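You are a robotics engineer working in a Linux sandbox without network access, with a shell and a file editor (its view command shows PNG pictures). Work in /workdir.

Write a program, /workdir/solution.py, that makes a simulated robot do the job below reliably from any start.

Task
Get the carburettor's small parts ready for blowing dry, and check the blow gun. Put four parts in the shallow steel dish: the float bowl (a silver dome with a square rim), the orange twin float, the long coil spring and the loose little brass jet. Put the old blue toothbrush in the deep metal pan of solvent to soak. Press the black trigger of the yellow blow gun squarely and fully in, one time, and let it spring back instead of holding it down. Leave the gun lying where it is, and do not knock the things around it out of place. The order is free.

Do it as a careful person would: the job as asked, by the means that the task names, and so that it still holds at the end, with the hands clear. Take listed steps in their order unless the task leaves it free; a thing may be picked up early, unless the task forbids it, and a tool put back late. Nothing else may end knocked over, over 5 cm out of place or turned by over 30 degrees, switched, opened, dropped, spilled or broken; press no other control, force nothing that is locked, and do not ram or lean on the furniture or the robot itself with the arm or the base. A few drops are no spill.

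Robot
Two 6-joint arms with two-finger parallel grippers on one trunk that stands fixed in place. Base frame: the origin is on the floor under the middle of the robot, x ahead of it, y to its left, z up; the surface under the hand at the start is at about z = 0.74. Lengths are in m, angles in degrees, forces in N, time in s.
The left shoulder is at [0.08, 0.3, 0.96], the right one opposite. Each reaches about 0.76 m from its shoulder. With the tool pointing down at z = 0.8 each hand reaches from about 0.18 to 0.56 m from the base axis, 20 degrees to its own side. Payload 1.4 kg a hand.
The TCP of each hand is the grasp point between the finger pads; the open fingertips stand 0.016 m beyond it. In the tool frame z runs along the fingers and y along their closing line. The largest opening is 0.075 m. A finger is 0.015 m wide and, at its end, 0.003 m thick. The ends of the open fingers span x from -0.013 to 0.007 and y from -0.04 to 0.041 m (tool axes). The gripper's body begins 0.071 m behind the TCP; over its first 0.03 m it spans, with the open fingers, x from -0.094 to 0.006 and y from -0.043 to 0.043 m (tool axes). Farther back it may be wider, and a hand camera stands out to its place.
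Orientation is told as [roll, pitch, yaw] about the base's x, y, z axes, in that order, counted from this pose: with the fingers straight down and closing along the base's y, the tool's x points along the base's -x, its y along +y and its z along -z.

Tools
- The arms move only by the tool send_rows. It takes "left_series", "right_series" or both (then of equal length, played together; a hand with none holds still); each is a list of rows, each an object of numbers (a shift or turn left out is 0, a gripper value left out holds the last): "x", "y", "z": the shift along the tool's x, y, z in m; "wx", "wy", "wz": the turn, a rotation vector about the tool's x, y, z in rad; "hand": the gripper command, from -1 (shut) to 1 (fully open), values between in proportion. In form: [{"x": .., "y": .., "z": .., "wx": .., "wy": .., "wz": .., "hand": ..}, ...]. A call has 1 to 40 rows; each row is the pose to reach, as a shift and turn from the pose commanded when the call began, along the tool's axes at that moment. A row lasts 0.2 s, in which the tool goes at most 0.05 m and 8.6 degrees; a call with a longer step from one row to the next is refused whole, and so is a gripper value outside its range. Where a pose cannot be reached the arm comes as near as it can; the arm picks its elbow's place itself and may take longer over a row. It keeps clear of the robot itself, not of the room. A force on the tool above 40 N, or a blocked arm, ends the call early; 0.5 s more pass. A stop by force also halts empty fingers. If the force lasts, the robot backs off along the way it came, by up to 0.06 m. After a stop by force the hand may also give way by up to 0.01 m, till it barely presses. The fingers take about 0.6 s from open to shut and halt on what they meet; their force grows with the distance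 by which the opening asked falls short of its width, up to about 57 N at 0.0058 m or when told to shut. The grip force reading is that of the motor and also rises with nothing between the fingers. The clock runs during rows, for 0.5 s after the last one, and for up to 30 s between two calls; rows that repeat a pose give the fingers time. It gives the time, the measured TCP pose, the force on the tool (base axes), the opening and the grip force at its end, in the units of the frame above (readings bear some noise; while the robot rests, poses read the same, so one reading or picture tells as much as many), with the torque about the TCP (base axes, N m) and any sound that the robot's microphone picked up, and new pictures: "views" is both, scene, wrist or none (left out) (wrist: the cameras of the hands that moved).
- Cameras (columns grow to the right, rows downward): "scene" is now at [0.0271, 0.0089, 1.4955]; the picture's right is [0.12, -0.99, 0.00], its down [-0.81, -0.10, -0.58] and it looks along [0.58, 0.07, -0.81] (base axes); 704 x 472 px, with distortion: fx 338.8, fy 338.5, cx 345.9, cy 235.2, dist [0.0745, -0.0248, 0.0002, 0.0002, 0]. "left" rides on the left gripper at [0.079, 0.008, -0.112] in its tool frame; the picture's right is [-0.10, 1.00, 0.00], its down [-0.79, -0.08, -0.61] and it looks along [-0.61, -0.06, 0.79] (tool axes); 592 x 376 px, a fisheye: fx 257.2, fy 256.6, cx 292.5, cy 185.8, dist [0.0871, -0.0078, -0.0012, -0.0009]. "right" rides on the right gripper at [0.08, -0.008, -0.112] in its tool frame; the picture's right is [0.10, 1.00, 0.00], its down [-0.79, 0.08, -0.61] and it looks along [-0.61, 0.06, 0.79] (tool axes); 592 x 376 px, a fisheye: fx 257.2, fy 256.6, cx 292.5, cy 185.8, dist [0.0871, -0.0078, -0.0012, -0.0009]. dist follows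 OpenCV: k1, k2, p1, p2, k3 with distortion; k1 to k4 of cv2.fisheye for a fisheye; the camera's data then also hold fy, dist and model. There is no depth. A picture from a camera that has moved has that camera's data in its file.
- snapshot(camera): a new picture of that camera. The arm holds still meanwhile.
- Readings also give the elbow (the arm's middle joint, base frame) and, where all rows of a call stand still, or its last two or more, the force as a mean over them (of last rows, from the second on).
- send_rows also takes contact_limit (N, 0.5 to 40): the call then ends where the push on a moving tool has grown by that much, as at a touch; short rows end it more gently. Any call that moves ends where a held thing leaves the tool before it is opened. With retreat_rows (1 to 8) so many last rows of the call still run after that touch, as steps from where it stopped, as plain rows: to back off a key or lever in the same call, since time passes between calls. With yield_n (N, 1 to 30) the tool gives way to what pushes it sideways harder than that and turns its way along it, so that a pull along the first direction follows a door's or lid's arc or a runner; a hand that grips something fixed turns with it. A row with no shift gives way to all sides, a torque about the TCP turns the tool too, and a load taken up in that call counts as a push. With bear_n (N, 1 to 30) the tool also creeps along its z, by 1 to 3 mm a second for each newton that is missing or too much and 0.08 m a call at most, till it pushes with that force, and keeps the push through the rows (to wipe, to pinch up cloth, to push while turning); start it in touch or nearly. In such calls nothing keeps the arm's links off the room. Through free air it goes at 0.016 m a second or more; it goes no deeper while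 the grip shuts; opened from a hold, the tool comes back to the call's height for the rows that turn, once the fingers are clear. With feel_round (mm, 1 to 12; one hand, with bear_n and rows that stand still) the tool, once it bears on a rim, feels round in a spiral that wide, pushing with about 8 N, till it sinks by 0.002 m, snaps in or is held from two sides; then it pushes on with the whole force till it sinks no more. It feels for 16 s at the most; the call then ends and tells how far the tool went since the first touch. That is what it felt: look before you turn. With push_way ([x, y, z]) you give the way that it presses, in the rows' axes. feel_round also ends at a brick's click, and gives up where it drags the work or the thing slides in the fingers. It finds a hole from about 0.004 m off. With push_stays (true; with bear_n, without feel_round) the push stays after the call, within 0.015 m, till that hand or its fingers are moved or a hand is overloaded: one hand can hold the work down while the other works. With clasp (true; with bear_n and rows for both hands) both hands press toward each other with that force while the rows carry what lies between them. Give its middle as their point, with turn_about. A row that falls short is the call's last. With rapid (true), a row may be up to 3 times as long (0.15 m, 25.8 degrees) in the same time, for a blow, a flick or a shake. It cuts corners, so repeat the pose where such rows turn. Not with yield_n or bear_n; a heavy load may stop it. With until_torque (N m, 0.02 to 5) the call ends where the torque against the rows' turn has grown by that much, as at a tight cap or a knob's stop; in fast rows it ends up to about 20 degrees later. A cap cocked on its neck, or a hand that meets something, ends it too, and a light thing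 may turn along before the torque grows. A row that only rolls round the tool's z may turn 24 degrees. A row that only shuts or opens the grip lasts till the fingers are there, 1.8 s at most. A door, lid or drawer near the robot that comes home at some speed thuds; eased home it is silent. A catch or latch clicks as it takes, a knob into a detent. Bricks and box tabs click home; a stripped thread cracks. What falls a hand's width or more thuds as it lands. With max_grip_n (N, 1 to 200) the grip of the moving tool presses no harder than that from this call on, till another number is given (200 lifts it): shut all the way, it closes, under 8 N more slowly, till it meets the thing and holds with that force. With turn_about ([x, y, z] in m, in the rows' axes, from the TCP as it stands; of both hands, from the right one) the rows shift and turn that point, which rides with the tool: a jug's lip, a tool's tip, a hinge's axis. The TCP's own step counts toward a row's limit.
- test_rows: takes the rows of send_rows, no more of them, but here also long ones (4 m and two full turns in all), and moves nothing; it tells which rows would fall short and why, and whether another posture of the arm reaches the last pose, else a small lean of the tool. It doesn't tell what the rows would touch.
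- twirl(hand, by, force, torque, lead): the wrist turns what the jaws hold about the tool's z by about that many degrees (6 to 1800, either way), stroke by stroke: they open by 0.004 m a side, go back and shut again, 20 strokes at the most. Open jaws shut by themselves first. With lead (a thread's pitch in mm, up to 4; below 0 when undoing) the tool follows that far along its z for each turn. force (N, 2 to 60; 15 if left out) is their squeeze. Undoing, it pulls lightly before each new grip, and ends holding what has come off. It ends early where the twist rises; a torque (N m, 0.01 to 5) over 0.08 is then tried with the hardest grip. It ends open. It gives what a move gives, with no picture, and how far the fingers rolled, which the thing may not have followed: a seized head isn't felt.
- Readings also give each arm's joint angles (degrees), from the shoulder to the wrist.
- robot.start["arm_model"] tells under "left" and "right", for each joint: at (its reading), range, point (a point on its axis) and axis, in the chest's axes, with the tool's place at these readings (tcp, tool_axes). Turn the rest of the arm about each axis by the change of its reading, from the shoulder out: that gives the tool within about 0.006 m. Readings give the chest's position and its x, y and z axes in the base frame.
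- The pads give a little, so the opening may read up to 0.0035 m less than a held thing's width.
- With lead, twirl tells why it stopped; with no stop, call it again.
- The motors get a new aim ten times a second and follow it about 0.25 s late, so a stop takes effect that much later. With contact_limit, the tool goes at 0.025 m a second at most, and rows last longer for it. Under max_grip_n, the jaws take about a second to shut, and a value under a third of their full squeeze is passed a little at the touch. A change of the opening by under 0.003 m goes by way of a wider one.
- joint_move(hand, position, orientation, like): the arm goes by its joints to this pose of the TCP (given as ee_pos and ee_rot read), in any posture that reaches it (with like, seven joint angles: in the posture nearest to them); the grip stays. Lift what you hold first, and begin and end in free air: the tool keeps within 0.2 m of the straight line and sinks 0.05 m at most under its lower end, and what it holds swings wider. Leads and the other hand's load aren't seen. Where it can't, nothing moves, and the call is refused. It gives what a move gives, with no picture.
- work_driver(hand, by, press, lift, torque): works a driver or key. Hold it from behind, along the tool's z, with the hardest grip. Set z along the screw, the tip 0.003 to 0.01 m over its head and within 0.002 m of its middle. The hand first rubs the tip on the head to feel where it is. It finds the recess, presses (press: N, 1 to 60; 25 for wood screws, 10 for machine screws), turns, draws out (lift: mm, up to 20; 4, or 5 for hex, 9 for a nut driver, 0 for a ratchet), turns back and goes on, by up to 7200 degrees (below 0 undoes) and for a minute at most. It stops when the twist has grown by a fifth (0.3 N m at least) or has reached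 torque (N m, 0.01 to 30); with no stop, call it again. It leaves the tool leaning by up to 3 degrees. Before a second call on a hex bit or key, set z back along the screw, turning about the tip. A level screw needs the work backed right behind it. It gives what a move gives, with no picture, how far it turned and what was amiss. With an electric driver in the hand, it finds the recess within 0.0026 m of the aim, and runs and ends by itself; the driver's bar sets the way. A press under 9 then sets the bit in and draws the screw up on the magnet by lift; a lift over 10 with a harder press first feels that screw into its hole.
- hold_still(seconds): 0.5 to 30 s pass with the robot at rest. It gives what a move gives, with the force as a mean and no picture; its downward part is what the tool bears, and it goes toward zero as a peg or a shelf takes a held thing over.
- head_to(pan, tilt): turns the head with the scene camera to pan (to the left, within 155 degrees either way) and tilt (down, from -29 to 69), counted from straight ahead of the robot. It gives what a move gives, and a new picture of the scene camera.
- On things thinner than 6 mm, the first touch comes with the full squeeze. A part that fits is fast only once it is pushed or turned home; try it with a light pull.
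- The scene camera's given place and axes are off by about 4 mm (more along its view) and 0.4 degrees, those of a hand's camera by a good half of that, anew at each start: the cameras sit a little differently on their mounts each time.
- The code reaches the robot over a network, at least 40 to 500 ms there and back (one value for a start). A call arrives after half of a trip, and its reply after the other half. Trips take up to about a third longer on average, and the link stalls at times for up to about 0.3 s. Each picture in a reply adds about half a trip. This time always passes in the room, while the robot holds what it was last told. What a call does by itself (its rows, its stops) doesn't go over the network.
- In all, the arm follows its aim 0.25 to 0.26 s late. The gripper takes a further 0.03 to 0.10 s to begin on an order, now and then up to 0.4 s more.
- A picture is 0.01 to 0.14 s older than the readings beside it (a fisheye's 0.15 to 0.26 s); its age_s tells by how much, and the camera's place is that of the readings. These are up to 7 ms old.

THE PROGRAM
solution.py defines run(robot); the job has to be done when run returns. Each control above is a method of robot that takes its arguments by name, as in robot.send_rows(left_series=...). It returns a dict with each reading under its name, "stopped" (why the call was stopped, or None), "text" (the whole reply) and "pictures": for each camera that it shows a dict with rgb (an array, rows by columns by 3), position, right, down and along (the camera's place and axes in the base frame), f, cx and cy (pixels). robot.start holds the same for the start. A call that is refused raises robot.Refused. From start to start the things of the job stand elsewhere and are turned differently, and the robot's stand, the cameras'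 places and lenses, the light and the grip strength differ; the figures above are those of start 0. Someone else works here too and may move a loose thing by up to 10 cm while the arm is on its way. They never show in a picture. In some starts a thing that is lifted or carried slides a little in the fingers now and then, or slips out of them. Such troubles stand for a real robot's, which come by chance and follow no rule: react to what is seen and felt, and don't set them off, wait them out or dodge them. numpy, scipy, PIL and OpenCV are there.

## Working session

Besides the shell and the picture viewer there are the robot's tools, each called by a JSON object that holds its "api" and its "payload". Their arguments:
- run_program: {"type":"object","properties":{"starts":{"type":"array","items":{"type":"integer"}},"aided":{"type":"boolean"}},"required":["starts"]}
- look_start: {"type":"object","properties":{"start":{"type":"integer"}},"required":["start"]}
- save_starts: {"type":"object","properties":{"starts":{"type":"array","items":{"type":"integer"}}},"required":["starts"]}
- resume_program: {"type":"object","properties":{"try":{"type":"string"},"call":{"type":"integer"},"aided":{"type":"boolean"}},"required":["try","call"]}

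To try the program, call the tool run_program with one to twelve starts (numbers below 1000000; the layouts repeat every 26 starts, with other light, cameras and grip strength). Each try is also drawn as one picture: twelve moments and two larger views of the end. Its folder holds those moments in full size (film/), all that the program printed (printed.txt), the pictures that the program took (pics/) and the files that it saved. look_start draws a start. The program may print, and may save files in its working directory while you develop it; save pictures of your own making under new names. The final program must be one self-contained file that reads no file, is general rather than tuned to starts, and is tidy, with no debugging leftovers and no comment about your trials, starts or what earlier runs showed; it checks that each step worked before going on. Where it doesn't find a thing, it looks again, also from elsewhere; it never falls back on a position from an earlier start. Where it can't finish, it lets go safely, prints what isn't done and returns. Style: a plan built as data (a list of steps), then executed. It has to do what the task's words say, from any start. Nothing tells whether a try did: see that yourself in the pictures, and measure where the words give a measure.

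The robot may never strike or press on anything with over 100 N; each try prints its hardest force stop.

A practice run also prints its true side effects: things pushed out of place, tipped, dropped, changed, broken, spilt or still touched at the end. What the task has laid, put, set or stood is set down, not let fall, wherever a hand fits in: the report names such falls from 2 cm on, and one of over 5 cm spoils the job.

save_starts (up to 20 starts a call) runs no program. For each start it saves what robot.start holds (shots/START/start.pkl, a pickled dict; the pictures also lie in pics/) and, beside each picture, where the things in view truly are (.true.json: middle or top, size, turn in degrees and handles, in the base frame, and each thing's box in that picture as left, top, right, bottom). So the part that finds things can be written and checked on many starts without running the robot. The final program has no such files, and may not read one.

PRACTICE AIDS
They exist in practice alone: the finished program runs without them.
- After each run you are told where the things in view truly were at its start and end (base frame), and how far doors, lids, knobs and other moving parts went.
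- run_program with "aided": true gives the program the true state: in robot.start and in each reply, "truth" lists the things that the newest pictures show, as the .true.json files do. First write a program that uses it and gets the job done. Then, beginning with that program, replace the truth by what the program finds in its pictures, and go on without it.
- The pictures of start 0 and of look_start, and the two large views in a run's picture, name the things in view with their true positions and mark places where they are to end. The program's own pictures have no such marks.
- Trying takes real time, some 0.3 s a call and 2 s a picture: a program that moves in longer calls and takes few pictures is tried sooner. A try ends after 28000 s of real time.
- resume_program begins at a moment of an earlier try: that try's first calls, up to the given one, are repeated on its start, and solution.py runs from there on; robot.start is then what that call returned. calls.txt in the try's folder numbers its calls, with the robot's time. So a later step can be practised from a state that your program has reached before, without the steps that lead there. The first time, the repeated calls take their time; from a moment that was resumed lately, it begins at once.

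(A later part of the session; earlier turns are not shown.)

```bash
cd /workdir; python3 dev/sm.py 015
```

```text
1 #sur #tri g0l click@18 #too g3l <DROP brush [0.542 0.191 0.84 ]> <the brush is not in the fingers.> #bow g0r <DROP bowl [ 0.438 -0.103  0.828]> <the bowl is not in the fingers.> g1r #twi g2r <DROP float [ 0.485 -0.091  0.869]> <the float is not in the fingers.> L25:NO-float L26:float(s1.54,13mm) g6l L27:float(s0.89,11mm) L28:float(s0.61,1mm) g7l L29:float(s0.96,10mm) L30:float(s0.85,5mm) #spr g3l <DROP spring [ 0.446 -0.124  0.817]> <the spring is not in the fingers.> L35:spring(s1.11,4mm) g8r #jet g3r g4r <DROP jet [ 0.398 -0.089  0.814]> <the jet is not in the fingers.> g23r g23r g23r <the jet sits oddly in the fingers.> g19r g20r g19r #cle <All done.>
10 #sur #tri g0l click@18 #too g4l <DROP brush [0.563 0.194 0.854]> thud@33 <the brush is not in the fingers.> g4l L12:brush(s0.98,1mm) #bow g0r <DROP bowl [ 0.399 -0.076  0.835]> <the bowl is not in the fingers.> L18:bowl(s1.34,12mm) L21:dish(s1.11,8mm) #twi g1r <DROP float [ 0.493 -0.133  0.824]> <the float is not in the fingers.> L25:float(s1.54,28mm) g10l <the fingers have come down on something.> g10l L29:NO-float <the float is not where it was.> L31:NO-float <the float is not where it was.> L33:NO-float <the float is not where it was.> g9l L35:NO-float <the float is not where it was.> #spr g1r <DROP spring [ 0.444 -0.104  0.815]> <the spring is not in the fingers.> g5r #jet g1r L43:jet(s1.71,92mm) g3r L45:NO-jet <the jet is not where it was.> L48:NO-jet <the jet is not where it was.> L51:NO-jet <the jet is not where it was.> L54:NO-jet <the jet is not where it was.> L57:NO-jet <the jet is not where it was.> L60:NO-jet <the jet is not where it was.> #cle <put the twin float in the dish; put the jet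 in the dish.>
12 #sur #tri g0l click@18 #too g0l <DROP brush [0.469 0.209 0.832]> <the brush is not in the fingers.> #bow g0r L16:bowl(s1.32,79mm) g0r <DROP bowl [ 0.344 -0.001  0.836]> <the bowl is not in the fingers.> L19:bowl(s1.05,19mm) g0l L20:bowl(s0.9,13mm) g0r #twi g1r <DROP float [0.357 0.008 0.819]> <the float is not in the fingers.> g3r L29:unmatched L30:dish(s1.08,4mm) #spr g4l <DROP spring [ 0.322 -0.027  0.83 ]> <the spring is not in the fingers.> g5r L37:dish(s1.08,1mm) #jet g6r <DROP jet [0.361 0.015 0.812]> <the jet is not in the fingers.> L41:NO-jet g16r L43:jet(s0.55,2mm) L44:jet(s0.55,0mm) <the jet sits oddly in the fingers.> g13l L46:jet(s0.57,8mm) g16l L47:jet(s0.57,0mm) L48:jet(s0.57,0mm) F15@225 F25@226 <the fingers have come down on something.> L49:jet(s0.87,8mm) g13l L50:jet(s0.87,0mm) L51:jet(s0.87,0mm) F19@249 L53:jet(s2.01,31mm) #cle <All done.>
3 #sur #tri g0l click@18 #too g3l <DROP brush [0.471 0.243 0.808]> <the brush is not in the fingers.> g3l #bow g1r L15:bowl(s1.26,59mm) g0r L17:bowl(s1.06,2mm) <DROP bowl [ 0.381 -0.08   0.835]> <the bowl is not in the fingers.> L18:NO-bowl L19:NO-bowl L20:NO-bowl L22:NO-bowl L23:NO-bowl L24:NO-bowl L25:NO-bowl L26:NO-bowl L27:NO-bowl L28:NO-bowl L29:NO-bowl L30:NO-bowl L31:NO-bowl L32:NO-bowl L33:NO-bowl L34:NO-bowl L35:NO-bowl L36:NO-bowl L37:NO-bowl L38:NO-bowl <the bowl is not to be seen.> L39:NO-bowl L40:bowl(s1.0,97mm) g7l L41:bowl(s0.66,16mm) g2r L42:bowl(s0.66,0mm) L43:bowl(s0.66,0mm) <the bowl is not in the fingers.> L44:bowl(s1.31,55mm) g1l L45:bowl(s1.05,36mm) g1l L46:bowl(s1.05,0mm) L47:bowl(s1.05,0mm) <the bowl is not in the fingers.> L48:NO-bowl L49:NO-bowl L50:NO-bowl L52:NO-bowl L53:NO-bowl L54:NO-bowl L55:NO-bowl L56:NO-bowl L57:NO-bowl L58:NO-bowl L59:NO-bowl L60:NO-bowl L61:NO-bowl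 L62:NO-bowl L63:NO-bowl L64:NO-bowl L65:NO-bowl L66:NO-bowl L67:NO-bowl L68:NO-bowl <the bowl is not to be seen.> L69:bowl(s1.0,28mm) g9l L70:bowl(s1.0,0mm) L71:bowl(s1.0,0mm) <the bowl is not in the fingers.> #twi g0r <DROP float [ 0.426 -0.042  0.844]> <the float is not in the fingers.> L74:NO-float L75:NO-float L76:NO-float L78:NO-float L79:NO-float L80:NO-float L81:NO-float L82:NO-float L83:NO-float L84:NO-float L85:NO-float L86:NO-float L87:NO-float L88:NO-float L89:NO-float L90:NO-float L91:NO-float L92:NO-float L93:NO-float L94:NO-float <the float is not to be seen.> L95:NO-float L96:NO-float L97:NO-float L99:NO-float L100:NO-float L101:NO-float L102:NO-float L103:NO-float L104:NO-float L105:NO-float L106:NO-float L107:NO-float L108:NO-float L109:NO-float L110:NO-float L111:NO-float L112:NO-float L113:NO-float L114:NO-float L115:NO-float <the float is not to be seen.> L116:NO-float L117:NO-float L118:NO-float L120:NO-float L121:NO-float L122:NO-float L123:NO-float L124:NO-float L125:NO-float L126:NO-float L127:NO-float L128:NO-float L129:NO-float L130:NO-float L131:NO-float L132:NO-float L133:NO-float L134:NO-float L135:NO-float L136:NO-float <the float is not to be seen.> L137:NO-float L138:NO-float L139:NO-float L141:NO-float L142:NO-float L143:NO-float L144:NO-float L145:NO-float L146:NO-float L147:NO-float L148:NO-float L149:NO-float L150:NO-float L151:NO-float L152:NO-float L153:NO-float L154:NO-float L155:NO-float L156:NO-float L157:NO-float <the float is not to be seen.> L158:NO-float L159:NO-float L160:NO-float L162:NO-float L163:NO-float L164:NO-float L165:NO-float L166:NO-float L167:NO-float L168:NO-float L169:NO-float L170:NO-float L171:NO-float L172:NO-float L173:NO-float L174:NO-float L175:NO-float L176:NO-float L177:NO-float L178:NO-float <the float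 is not to be seen.> #spr g0r <DROP spring [ 0.36  -0.021  0.816]> <the spring is not in the fingers.> g4l #jet g1r <DROP jet [ 0.392 -0.057  0.828]> <the jet is not in the fingers.> L188:NO-jet L189:NO-jet L190:NO-jet L192:NO-jet L193:NO-jet L194:NO-jet L195:NO-jet L196:NO-jet L197:NO-jet L198:NO-jet L199:NO-jet L200:NO-jet L201:NO-jet L202:NO-jet L203:NO-jet L204:NO-jet L205:NO-jet L206:NO-jet L207:NO-jet <the jet is not to be seen.> L208:NO-jet L209:NO-jet L210:NO-jet L212:NO-jet L213:NO-jet L214:NO-jet L215:NO-jet L216:NO-jet L217:NO-jet L218:NO-jet L219:NO-jet L220:NO-jet L221:NO-jet L222:NO-jet L223:NO-jet L224:NO-jet L225:NO-jet L226:NO-jet L227:NO-jet <the jet is not to be seen.> L228:NO-jet L229:NO-jet L230:NO-jet L232:NO-jet L233:NO-jet L234:NO-jet L235:NO-jet L236:NO-jet L237:NO-jet L238:NO-jet L239:NO-jet L240:NO-jet L241:NO-jet L242:NO-jet L243:NO-jet L244:NO-jet L245:NO-jet L246:NO-jet L247:NO-jet <the jet is not to be seen.> L248:NO-jet L249:NO-jet L250:NO-jet L252:NO-jet L253:NO-jet L254:NO-jet L255:NO-jet L256:NO-jet L257:NO-jet L258:NO-jet L259:NO-jet L260:NO-jet L261:NO-jet L262:NO-jet L263:NO-jet L264:NO-jet L265:NO-jet L266:NO-jet L267:NO-jet <the jet is not to be seen.> L268:NO-jet L269:NO-jet L270:NO-jet L272:NO-jet L273:NO-jet L274:NO-jet L275:NO-jet L276:NO-jet L277:NO-jet L278:NO-jet L279:NO-jet L280:NO-jet L281:NO-jet L282:NO-jet L283:NO-jet L284:NO-jet L285:NO-jet L286:NO-jet L287:NO-jet <the jet is not to be seen.> #cle <put the float bowl in the dish; put the twin float in the dish; put the jet in the dish.>
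6 #sur #tri g0l click@24 #too g3l <DROP brush [0.542 0.138 0.833]> <the brush is not in the fingers.> #bow g0r <the bowl is not in the fingers.> L20:NO-bowl L21:bowl(s1.08,63mm) g0r L22:bowl(s0.89,16mm) L23:bowl(s0.81,9mm) L24:bowl(s0.63,4mm) L26:bowl(s0.81,18mm) #twi g1r <DROP float [ 0.513 -0.091  0.83 ]> <the float is not in the fingers.> L29:NO-float L30:NO-float L31:NO-float L33:float(s1.04,103mm) g7l L34:NO-float <the float is not where it was.> L35:NO-float L36:NO-float L37:NO-float L39:float(s1.09,101mm) g7l L40:float(s0.59,9mm) L41:NO-float <the float is not where it was.> L42:NO-float L43:NO-float L44:NO-float L46:float(s1.04,105mm) g7r L47:float(s0.65,6mm) g5r L48:float(s0.73,4mm) L49:float(s0.73,1mm) L50:float(s0.72,4mm) <the float is not in the fingers.> L51:NO-float L52:NO-float L53:NO-float L55:float(s1.07,108mm) g7r L56:float(s0.64,5mm) g6l L57:float(s0.56,7mm) g5r L58:NO-float <the float is not where it was.> L59:NO-float L60:NO-float L61:NO-float L63:float(s1.08,108mm) g7r L64:float(s0.68,6mm) g6l L65:NO-float <the float is not where it was.> #spr g1r <DROP spring [ 0.474 -0.078  0.846]> <the spring is not in the fingers.> L68:spring(s1.47,72mm) g8r L71:NO-dish <the dish is not where it was.> <row 1 steps farther than a row can; nothing moved.> <row 1 steps farther than a row can; nothing moved.> <row 1 steps farther than a row can; nothing moved.> <row 1 steps farther than a row can; nothing moved.> <row 1 steps farther than a row can; nothing moved.> <row 1 steps farther than a row can; nothing moved.> <row 1 steps farther than a row can; nothing moved.> <row 1 steps farther than a row can; nothing moved.> <row 1 steps farther than a row can; nothing moved.> <row 1 steps farther than a row can; nothing moved.> <row 1 steps farther than a row can; nothing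 moved.> <row 1 steps farther than a row can; nothing moved.> <row 1 steps farther than a row can; nothing moved.> <row 1 steps farther than a row can; nothing moved.> <row 1 steps farther than a row can; nothing moved.> <row 1 steps farther than a row can; nothing moved.> <row 1 steps farther than a row can; nothing moved.> <row 1 steps farther than a row can; nothing moved.> <row 1 steps farther than a row can; nothing moved.> <row 1 steps farther than a row can; nothing moved.> <row 1 steps farther than a row can; nothing moved.> <row 1 steps farther than a row can; nothing moved.> <row 1 steps farther than a row can; nothing moved.> <row 1 steps farther than a row can; nothing moved.> <row 1 steps farther than a row can; nothing moved.> <row 1 steps farther than a row can; nothing moved.> <row 1 steps farther than a row can; nothing moved.> <row 1 steps farther than a row can; nothing moved.> <row 1 steps farther than a row can; nothing moved.> <row 1 steps farther than a row can; nothing moved.> <row 1 steps farther than a row can; nothing moved.> <row 1 steps farther than a row can; nothing moved.> <row 1 steps farther than a row can; nothing moved.> <row 1 steps farther than a row can; nothing moved.> #jet <row 1 steps farther than a row can; nothing moved.> <row 1 steps farther than a row can; nothing moved.> <row 1 steps farther than a row can; nothing moved.> <row 1 steps farther than a row can; nothing moved.> <row 1 steps farther than a row can; nothing moved.> <row 1 steps farther than a row can; nothing moved.> <row 1 steps farther than a row can; nothing moved.> <row 1 steps farther than a row can; nothing moved.> <row 1 steps farther than a row can; nothing moved.> <row 1 steps farther than a row can; nothing moved.> <row 1 steps farther than a row can; nothing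 moved.> <row 1 steps farther than a row can; nothing moved.> <row 1 steps farther than a row can; nothing moved.> <row 1 steps farther than a row can; nothing moved.> <row 1 steps farther than a row can; nothing moved.> <row 1 steps farther than a row can; nothing moved.> <row 1 steps farther than a row can; nothing moved.> <row 1 steps farther than a row can; nothing moved.> <row 1 steps farther than a row can; nothing moved.> <row 1 steps farther than a row can; nothing moved.> <row 1 steps farther than a row can; nothing moved.> <row 1 steps farther than a row can; nothing moved.> <row 1 steps farther than a row can; nothing moved.> <row 1 steps farther than a row can; nothing moved.> <row 1 steps farther than a row can; nothing moved.> <row 1 steps farther than a row can; nothing moved.> <row 1 steps farther than a row can; nothing moved.> <row 1 steps farther than a row can; nothing moved.> <row 1 steps farther than a row can; nothing moved.> <row 1 steps farther than a row can; nothing moved.> <row 1 steps farther than a row can; nothing moved.> <row 1 steps farther than a row can; nothing moved.> <row 1 steps farther than a row can; nothing moved.> <row 1 steps farther than a row can; nothing moved.> <row 1 steps farther than a row can; nothing moved.> <row 1 steps farther than a row can; nothing moved.> <row 1 steps farther than a row can; nothing moved.> <row 1 steps farther than a row can; nothing moved.> <row 1 steps farther than a row can; nothing moved.> <row 1 steps farther than a row can; nothing moved.> <row 1 steps farther than a row can; nothing moved.> <row 1 steps farther than a row can; nothing moved.> #cle <row 1 steps farther than a row can; nothing moved.> <row 1 steps farther than a row can; nothing moved.> <row 1 steps farther than a row can; nothing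 moved.> <row 1 steps farther than a row can; nothing moved.> <row 1 steps farther than a row can; nothing moved.> <row 1 steps farther than a row can; nothing moved.> <row 1 steps farther than a row can; nothing moved.> <row 1 steps farther than a row can; nothing moved.> <row 1 steps farther than a row can; nothing moved.> <row 1 steps farther than a row can; nothing moved.> <row 1 steps farther than a row can; nothing moved.> <row 1 steps farther than a row can; nothing moved.> <row 1 steps farther than a row can; nothing moved.> <row 1 steps farther than a row can; nothing moved.> <row 1 steps farther than a row can; nothing moved.> <row 1 steps farther than a row can; nothing moved.> <row 1 steps farther than a row can; nothing moved.> <row 1 steps farther than a row can; nothing moved.> <row 1 steps farther than a row can; nothing moved.> <row 1 steps farther than a row can; nothing moved.> <row 1 steps farther than a row can; nothing moved.> <row 1 steps farther than a row can; nothing moved.> <row 1 steps farther than a row can; nothing moved.> <row 1 steps farther than a row can; nothing moved.> <row 1 steps farther than a row can; nothing moved.> <row 1 steps farther than a row can; nothing moved.> <row 1 steps farther than a row can; nothing moved.> <row 1 steps farther than a row can; nothing moved.> <row 1 steps farther than a row can; nothing moved.> <row 1 steps farther than a row can; nothing moved.> <row 1 steps farther than a row can; nothing moved.> <row 1 steps farther than a row can; nothing moved.> <row 1 steps farther than a row can; nothing moved.> <row 1 steps farther than a row can; nothing moved.> <row 1 steps farther than a row can; nothing moved.> <row 1 steps farther than a row can; nothing moved.> <row 1 steps farther than a row can; nothing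 moved.> <row 1 steps farther than a row can; nothing moved.> <row 1 steps farther than a row can; nothing moved.> <row 1 steps farther than a row can; nothing moved.> <row 1 steps farther than a row can; nothing moved.> <row 1 steps farther than a row can; nothing moved.> <put the twin float in the dish; put the spring in the dish; put the jet in the dish; take the hands clear.>
7 #sur L5:NO-spring L6:NO-spring L7:spring(s2.14,81mm) #tri g0l click@27 #too g4l <DROP brush [0.553 0.208 0.9  ]> thud@42 <the brush is not in the fingers.> L13:brush(s1.48,42mm) g4l #bow g0r <DROP bowl [ 0.392 -0.012  0.837]> <the bowl is not in the fingers.> g1r #twi g1r <DROP float [ 0.432 -0.037  0.84 ]> <the float is not in the fingers.> L28:float(s1.12,117mm) g4r g1r L31:float(s1.91,55mm) g2r #spr g1r <DROP spring [ 0.377 -0.096  0.828]> <the spring is not in the fingers.> L38:spring(s1.89,55mm) g7r #jet g3r <the jet sits oddly in the fingers.> g3r <DROP jet [0.387 0.005 0.823]> <the jet is not in the fingers.> L48:jet(s2.05,23mm) g15l L49:jet(s0.83,15mm) g15l L50:jet(s1.39,14mm) g14l <the fingers have come down on something.> L53:NO-jet L54:jet(s0.7,8mm) g17r L55:jet(s0.7,0mm) L56:jet(s0.7,0mm) <the fingers have come down on something.> L57:NO-jet L58:jet(s0.81,3mm) g18r g17r g18r L59:jet(s0.55,15mm) g12l L60:jet(s0.55,0mm) L61:jet(s1.15,89mm) g11l L62:NO-jet <the jet is not where it was.> L63:NO-jet L64:NO-jet L65:NO-jet L67:NO-jet L68:NO-jet L69:NO-jet L70:NO-jet L71:NO-jet L72:NO-jet L73:NO-jet L74:NO-jet L75:NO-jet L76:NO-jet L77:NO-jet L78:NO-jet L79:NO-jet L80:NO-jet L81:NO-jet L82:NO-jet <the jet is not to be seen.> #cle <put the jet in the dish.>
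```

```bash
cd /workdir; ls; ls src dev; wc -l src/*.py; cat dev/mk.sh
```

```text
__pycache__
dev
pics
runs
shots
solution.py
src
start0
tmp
dev:
aided.py
c1.py
c2.py
c3.py
c4.py
cases.py
data.py
drop.py
e1.py
ed.py
ends.py
f1.py
f2.py
f3.py
f4.py
f5.py
f6.py
geo.py
hook.py
kin.py
l1.py
lay.py
m1.py
mk.sh
mont.py
p1.py
p2.py
p3.py
p4.py
reg.py
s1.py
sm.py
sm.sh
sv.py
t1.py
t2.py
t3.py
t4.py
t5.py
t6.py
t7.py
t8.py
t9.py
tr.sh
truth.py
vload.py
x1.py
x2.py
x_common.py

src:
a_base.py
b_view.py
c_plan.py
d_arm.py
e_find.py
f_job.py
  143 src/a_base.py
  190 src/b_view.py
  297 src/c_plan.py
  179 src/d_arm.py
  227 src/e_find.py
  280 src/f_job.py
 1316 total
#!/bin/bash
# usage: mk.sh [hook.py [aided.py]]
cd /workdir; (cat src/[a-f]_*.py | grep -v '^from [a-f]_[a-z]* import \*' | python3 -c "
import sys,re
s=sys.stdin.read()
print(re.sub(r'\n+(# -{20,} )',r'\n\n\n\1',s).rstrip())"; for f in "$@"; do cat dev/$f; done) > solution.py; python3 -m py_compile solution.py
```

```bash
cd /workdir; cat src/a_*.py src/b_*.py
```

```text
"""Put the carburettor's parts in the dish, soak the toothbrush and test the blow gun.

The head camera gives a map of the bench. Each hand picture is matched to the bench's grain in
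that map, which tells where the hand truly is. Things are found by colour and outline, and grips
are chosen among many by reach and clearance. The job itself is the list PLAN at the end.
Lengths are in m; angles are in rad unless they are said to be degrees.
"""
from collections import namedtuple
from contextlib import suppress
from dataclasses import dataclass, replace
from functools import cache, partial
from itertools import product
from operator import attrgetter, itemgetter

import cv2
import numpy as np
from scipy.optimize import least_squares
from scipy.spatial.transform import Rotation

BENCH = 0.74
STAND_FRONT, STAND_TOP = 0.166, 0.852
UP = np.array([0.0, 0.0, 1.0])
DOWN = np.diag([-1.0, 1.0, -1.0])
SIGN = {"left": 1.0, "right": -1.0}
WIDEST = 0.075

# Things as they lie, as blocks in their own axes; length and width are counted from the middle.
Block = namedtuple("Block", "x y length width top bottom turn", defaults=(0, 0))
BLOCKS = {
    "bowl": [Block(0, 0, 0.0285, 0.0285, 0.003), Block(0, 0, 0.025, 0.025, 0.024),
             Block(0, 0, 0.013, 0.013, 0.038)],
    "float": [Block(0, 0.0143, 0.014, 0.0062, 0.017), Block(0, -0.0143, 0.014, 0.0062, 0.017),
              Block(0.0135, 0, 0.002, 0.013, 0.0105, 0.007), Block(0.018, 0, 0.0035, 0.0055, 0.012, 0.006)],
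    "spring": [Block(0, 0, 0.036, 0.007, 0.015)],
    "jet": [Block(0.0045, 0, 0.0095, 0.0024, 0.006), Block(-0.009, 0, 0.0045, 0.0036, 0.007)],
    "brush": [Block(-0.036, 0, 0.035, 0.007, 0.009), Block(-0.083, 0, 0.012, 0.007, 0.009),
              Block(0.03, 0, 0.03, 0.0035, 0.009), Block(0.078, 0, 0.017, 0.006, 0.016)],
    "gun": [Block(0, 0, 0.048, 0.0125, 0.021), Block(0.045, -0.0215, 0.034, 0.0105, 0.021, turn=-1.29),
            Block(0.011, -0.0383, 0.03, 0.0027, 0.017, 0.003, 0.09),
            Block(0.0655, -0.094, 0.041, 0.002, 0.013, 0.008, -1.29), Block(-0.06, 0, 0.012, 0.006, 0.016, 0.004)],
}
# Round vessels: radius at the floor, radius at the rim, height.
TUBS = {"dish": (0.065, 0.073, 0.041), "pan": (0.086, 0.098, 0.101), "bottle": (0.036, 0.036, 0.195)}
DISH_FLOOR = 0.014


class Trouble(Exception):
    """A step has not worked and may be tried again."""


# ---------------------------------------------------------------- poses

def about(axis, angle):
    """Rotation matrices about the x, y or z axis (0, 1, 2)."""
    angle = np.asarray(angle, float)
    i, j = (axis + 1) % 3, (axis + 2) % 3
    m = np.zeros(angle.shape + (3, 3))
    m[..., axis, axis] = 1
    m[..., i, i] = m[..., j, j] = np.cos(angle)
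    m[..., j, i], m[..., i, j] = np.sin(angle), -np.sin(angle)
    return m


def turn(vector):
    return Rotation.from_rotvec(vector).as_matrix()


def turn_of(matrix):
    return Rotation.from_matrix(matrix).as_rotvec()


def pose(place, axes):
    """4 x 4 poses from places and rotation matrices."""
    place = np.asarray(place, float)
    m = np.zeros(np.broadcast_shapes(place.shape[:-1], axes.shape[:-2]) + (4, 4))
    m[..., :3, :3], m[..., :3, 3], m[..., 3, 3] = axes, place, 1
    return m


def shifted(poses, shift):
    return pose(poses[..., :3, 3] + shift, poses[..., :3, :3])


def carry(poses, points):
    """Points given in the axes of each pose, in the outer axes."""
    return points @ np.swapaxes(poses[..., :3, :3], -1, -2) + poses[..., None, :3, 3]


def facing(yaw, lean):
    """Tool axes with a level closing line; with a lean over 0 the fingers point ahead."""
    return about(2, yaw) @ about(1, -np.asarray(lean)) @ DOWN


def combinations(*values):
    return [v.ravel() for v in np.meshgrid(*values, indexing="ij")]


@dataclass
class Thing:
    """A thing's place, turn and height over the bench; with a score of 0 they are only a guess."""
    name: str
    xy: np.ndarray
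    yaw: float = 0.0
    foot: float = 0.0
    score: float = 0.0

    @property
    def pose(self):
        return pose([*self.xy, BENCH + self.foot], about(2, self.yaw))

    def holds(self, other, margin=0.0):
        """Whether this is a vessel with the other thing's middle inside its rim."""
        return self.name in TUBS and np.linalg.norm(other.xy - self.xy) < TUBS[self.name][1] + margin

    def distance(self, points):
        """How far points are from the thing's surface."""
        x, y, z = np.moveaxis((points - self.pose[:3, 3]) @ about(2, self.yaw), -1, 0)
        if self.name in TUBS:
            floor, rim, height = TUBS[self.name]
            r, flare = np.hypot(x, y) - floor, rim - floor
            t = np.clip((r * flare + z * height) / (flare ** 2 + height ** 2), 0, 1)
            return np.hypot(r - t * flare, z - t * height) - 0.002
        least = np.inf
        for bx, by, length, width, height, _, angle in BLOCKS[self.name]:
            c, s = np.cos(angle), np.sin(angle)
            a = np.abs(c * (x - bx) + s * (y - by)) - length
            b = np.abs(c * (y - by) - s * (x - bx)) - width
            outside = np.sqrt(sum(np.maximum(d, 0) ** 2 for d in (a, b, z - height)))
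            least = np.minimum(least, outside + np.minimum(np.maximum(np.maximum(a, b), z - height), 0))
        return least


def block_points(block, heights, inset=0.0, spacing=1.0):
    """Points round a block's sides at these heights."""
    halves = block.length - inset, block.width - inset
    a, b, z = combinations(*(np.linspace(-h, h, int(2 * h / spacing) + 2) for h in halves), heights)
    rim = (np.abs(a) == halves[0]) | (np.abs(b) == halves[1])
    return np.column_stack([a, b, z])[rim] @ about(2, block.turn).T + [block.x, block.y, 0]


@cache
def thing_points(name):
    return np.vstack([block_points(block, (0, block.top), spacing=0.009) for block in BLOCKS[name]])
from a_base import *

# ---------------------------------------------------------------- pictures

def blur(image, sigma):
    return cv2.GaussianBlur(image, (0, 0), sigma)


def masked_blur(image, mask, sigma):
    weight = mask.astype(np.float32)
    total = blur(weight, sigma) + 1e-4
    if image.ndim == 3:
        weight, total = weight[..., None], total[..., None]
    return blur(image * weight, sigma) / total


def sample(image, pixels):
    pixels = pixels.astype(np.float32)
    return cv2.remap(image, pixels[..., 0], pixels[..., 1], cv2.INTER_LINEAR)


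def blot(mask, pixels, margin):
    """Clear the mask over the hull of these pixels and a margin round it."""
    hull = cv2.convexHull(np.round(pixels).astype(np.int32))
    cv2.fillConvexPoly(mask, hull, 0)
    cv2.polylines(mask, [hull], True, 0, 2 * margin)


def grid(low, high, step, height=0.0):
    """Points of a level plane at this height over the bench; rows run along x, columns along y."""
    x, y = np.meshgrid(*(np.arange(a, b + step / 2, step) for a, b in zip(low, high)), indexing="ij")
    return np.dstack([x, y, np.full_like(x, BENCH + height)])


class View:
    """A picture with its lens, its camera's pose, and a mask of the pixels that show the room."""

    def __init__(self, picture):
        self.rgb = np.asarray(picture["rgb"], np.float32)
        axes = np.column_stack([picture["right"], picture["down"], picture["along"]])
        self.pose = pose(picture["position"], turn(turn_of(axes)))
        self.focal = np.array([picture["f"], picture.get("fy", picture["f"])])
        self.centre = np.array([picture["cx"], picture["cy"]])
        self.fisheye = picture.get("model") == "fisheye"
        self.dist = np.asarray(picture.get("dist", np.zeros(5)), float)
        v, u = np.indices(self.rgb.shape[:2])
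        in_circle = np.hypot(u - self.centre[0], v - self.centre[1]) < 1.2 * self.focal[0]
        self.mask = (in_circle | (not self.fisheye)).astype(np.float32)
        self.matched = False

    @property
    def eye(self):
        return self.pose[:3, 3]

    def pixels(self, points, camera=None):
        camera = self.pose if camera is None else camera
        q, k = (points - camera[:3, 3]) @ camera[:3, :3], self.dist
        r = np.hypot(q[..., 0], q[..., 1]) + 1e-12
        if self.fisheye:
            t = np.arctan2(r, q[..., 2])
            scale = np.polyval([k[3], k[2], k[1], k[0], 1], np.minimum(t * t, 2))
        else:
            t = r / np.maximum(q[..., 2], 1e-3)
            scale = np.polyval([k[4], k[1], k[0], 1], np.minimum(t * t, 3))
        return np.clip(q[..., :2] * (t * scale / r)[..., None] * self.focal + self.centre, -9999, 9999)

    def shows(self, points):
        """Which points are in the picture, sharp enough, and not behind the hand or the robot's stand."""
        rays = points - self.eye
        pixel_size = (rays ** 2).sum(-1) / np.maximum(-rays[..., 2], 1e-3) / self.focal[0]
        past_stand = np.minimum(points[..., 0], self.onto(points, STAND_TOP - BENCH)[..., 0]) > STAND_FRONT + 0.004
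        return (sample(self.mask, self.pixels(points)) > 0.99) & (pixel_size < 0.009) & past_stand

    def onto(self, points, height):
        """Where points appear on the level plane at this height over the bench."""
        rays = points - self.eye
        return self.eye[:2] + rays[..., :2] * (BENCH + height - self.eye[2]) / np.minimum(rays[..., 2:], -0.01)


class BenchMap:
    """The bench's grain as the head camera sees it; hand pictures are matched to it."""
    LOW, HIGH, STEP, PATCH = (0.13, -0.7), (1.05, 0.7), 0.002, 12

    def __init__(self, view):
        self.points = grid(self.LOW, self.HIGH, self.STEP)
        self.grain = self.grain_of(view)[0]
        logs = sample(np.log(view.rgb + 8), view.pixels(self.points))
        marks = np.linalg.norm(blur(logs, 1.5) - blur(logs, 10), axis=2) > 0.5
        self.bare = cv2.dilate(marks.astype(np.uint8), np.ones((25, 25))) == 0

    def is_bare(self, points):
        return sample(self.bare.astype(np.float32), ((points[..., :2] - self.LOW) / self.STEP)[..., ::-1]) > 0.5

    def grain_of(self, view):
        logs = np.log(blur(view.rgb, 0.7) + 8)
        flat = sample(np.dstack([logs.mean(2), 1.5 * (logs[..., 0] - logs[..., 2])]), view.pixels(self.points))
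        seen = view.shows(self.points)
        grain = masked_blur(flat, seen, 1) - masked_blur(flat, seen, 5)
        strength = np.sqrt(masked_blur((grain ** 2).sum(2), seen, 3) + 0.015 ** 2)
        return grain * (seen / strength)[..., None], seen

    def pairs(self, view, reach):
        """Patches from all over the picture: where the view puts them, and where the map has them."""
        grain, seen = self.grain_of(view)
        h, size = self.PATCH, 2 * self.PATCH + 1
        padded = cv2.copyMakeBorder(self.grain, reach, reach, reach, reach, cv2.BORDER_CONSTANT)
        corners = 5 * np.argwhere(cv2.blur(seen.astype(np.float32), (size, size))[h:-h:5, h:-h:5] > 0.8)
        tiles = view.pixels(self.points[corners[:, 0] + h, corners[:, 1] + h]) // 16
        found = []
        for i, j in corners[np.unique(tiles, axis=0, return_index=True)[1]]:
            fit = cv2.matchTemplate(padded[i:i + size + 2 * reach, j:j + size + 2 * reach],
                                    grain[i:i + size, j:j + size], cv2.TM_CCORR_NORMED)
            _, peak, _, (b, a) = cv2.minMaxLoc(fit)
            if peak > 0.4 and 0 < a < 2 * reach and 0 < b < 2 * reach:
                before, after = fit[[a - 1, a], [b, b - 1]], fit[[a + 1, a], [b, b + 1]]
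                shift = (before - after) / (before + after - 2 * peak - 1e-6) / 2 + [a - reach, b - reach]
                found.append(self.points[i + h, j + h] + [[0, 0, 0], [*shift * self.STEP, 0]])
        return np.swapaxes(np.reshape(found, (-1, 2, 3)), 0, 1)

    def match(self, view, pivot):
        """Correct the view's pose, mostly by a turn about the pivot, and tell whether that worked."""
        first = view.pose
        for reaches in ((12, 4), (45, 12, 4)):
            view.matched = all(self.refine(view, pivot, reach) for reach in reaches)
            if view.matched:
                break
            view.pose = first
        return view.matched

    def refine(self, view, pivot, reach):
        """Give the view the pose on which most patches agree, and tell whether enough do."""
        seen, mapped = self.pairs(view, reach)
        if len(seen) < 20:
            return False
        noise = np.hypot(0.8, 0.0008 * view.focal[0] / np.linalg.norm(seen - view.eye, axis=1))[:, None]
        pixels = view.pixels(seen)

        def camera(change):
            return pose(pivot + 0.004 * change[:3], turn(0.03 * change[3:])) @ shifted(view.pose, -pivot)

        def misses(change):
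            return (pixels - view.pixels(mapped, camera(change))) / noise

        def solve(weights, miss):
            normal = np.einsum("...n,nia,nib->...ab", weights, slopes, slopes, optimize=True) + np.eye(6)
            return np.linalg.solve(normal, (weights @ np.einsum("nia,ni->na", slopes, miss))[..., None])[..., 0]

        miss = misses(np.zeros(6))
        slopes = np.dstack([(miss - misses(0.01 * unit)) / 0.01 for unit in np.eye(6)])
        fours = np.argsort(np.random.default_rng(0).random((400, len(seen)))) < 4
        guesses = solve(4.0 * fours, miss)
        left = np.linalg.norm(miss[..., None] - slopes @ guesses.T, axis=1)
        change = guesses[np.minimum(left, 4).sum(0).argmin()]
        for scale in (4, 3, 2, 1.5, 1.5):
            miss = misses(change)
            change = change + solve(1 / (1 + (miss ** 2).sum(1) / scale ** 2) ** 2, miss)
        agreed = (np.linalg.norm(misses(change), axis=1) < 2).sum()
        view.pose = camera(change)
        return agreed >= (max(25, 0.45 * len(seen)) if reach < 10 else max(12, 0.15 * len(seen)))


def finger_edges():
    """Points on the outline of the open fingers in tool axes, and each a step along that outline."""
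    z = np.linspace(0.011, -0.04, 18)
    knots = [-0.012, -0.006, 0, 0.01, 0.02, 0.03, 0.04]
    back = np.interp(-z, knots, [0.0038, 0.0045, 0.0055, 0.0075, 0.0113, 0.0154, 0.02])
    lines = []
    for side in (-1, 1):
        lines += [np.column_stack([0 * z + 0.006, side * (WIDEST / 2 + back), z])[::side],
                  np.column_stack([0.95 * z - 0.0212, side * (WIDEST / 2 + 0.0013 - 0.06 * z), z])[::-side]]
    return np.vstack([line[:-1] for line in lines]), np.vstack([line[1:] for line in lines])


def fit_mount(views, mount):
    """The hand camera's pose in tool axes, shifted so that the open fingers fit their outline."""
    start, end = finger_edges()
    along = views[0].pixels(end, mount) - views[0].pixels(start, mount)
    across = 1.3 * along[:, ::-1] * [1, -1] / np.linalg.norm(along, axis=1)[:, None]
    best = np.zeros(3)
    for step in (0.001, 0.00025):
        shifts = best + np.column_stack(combinations(*[np.arange(-7, 8) * step] * 3))
        pixels = views[0].pixels((start + end) / 2 - shifts[:, None], mount)
        fit = -len(views) * (shifts ** 2).sum(1) / 0.004 ** 2
        for view in views:
            logs = np.log(blur(view.rgb, 0.8) + 8)
            warm = 2 * logs[..., 0] - logs[..., 2]
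            fit = fit + np.tanh(sample(warm, pixels + across) - sample(warm, pixels - across)).sum(1)
        best = shifts[fit.argmax()]
    return shifted(mount, best)
```

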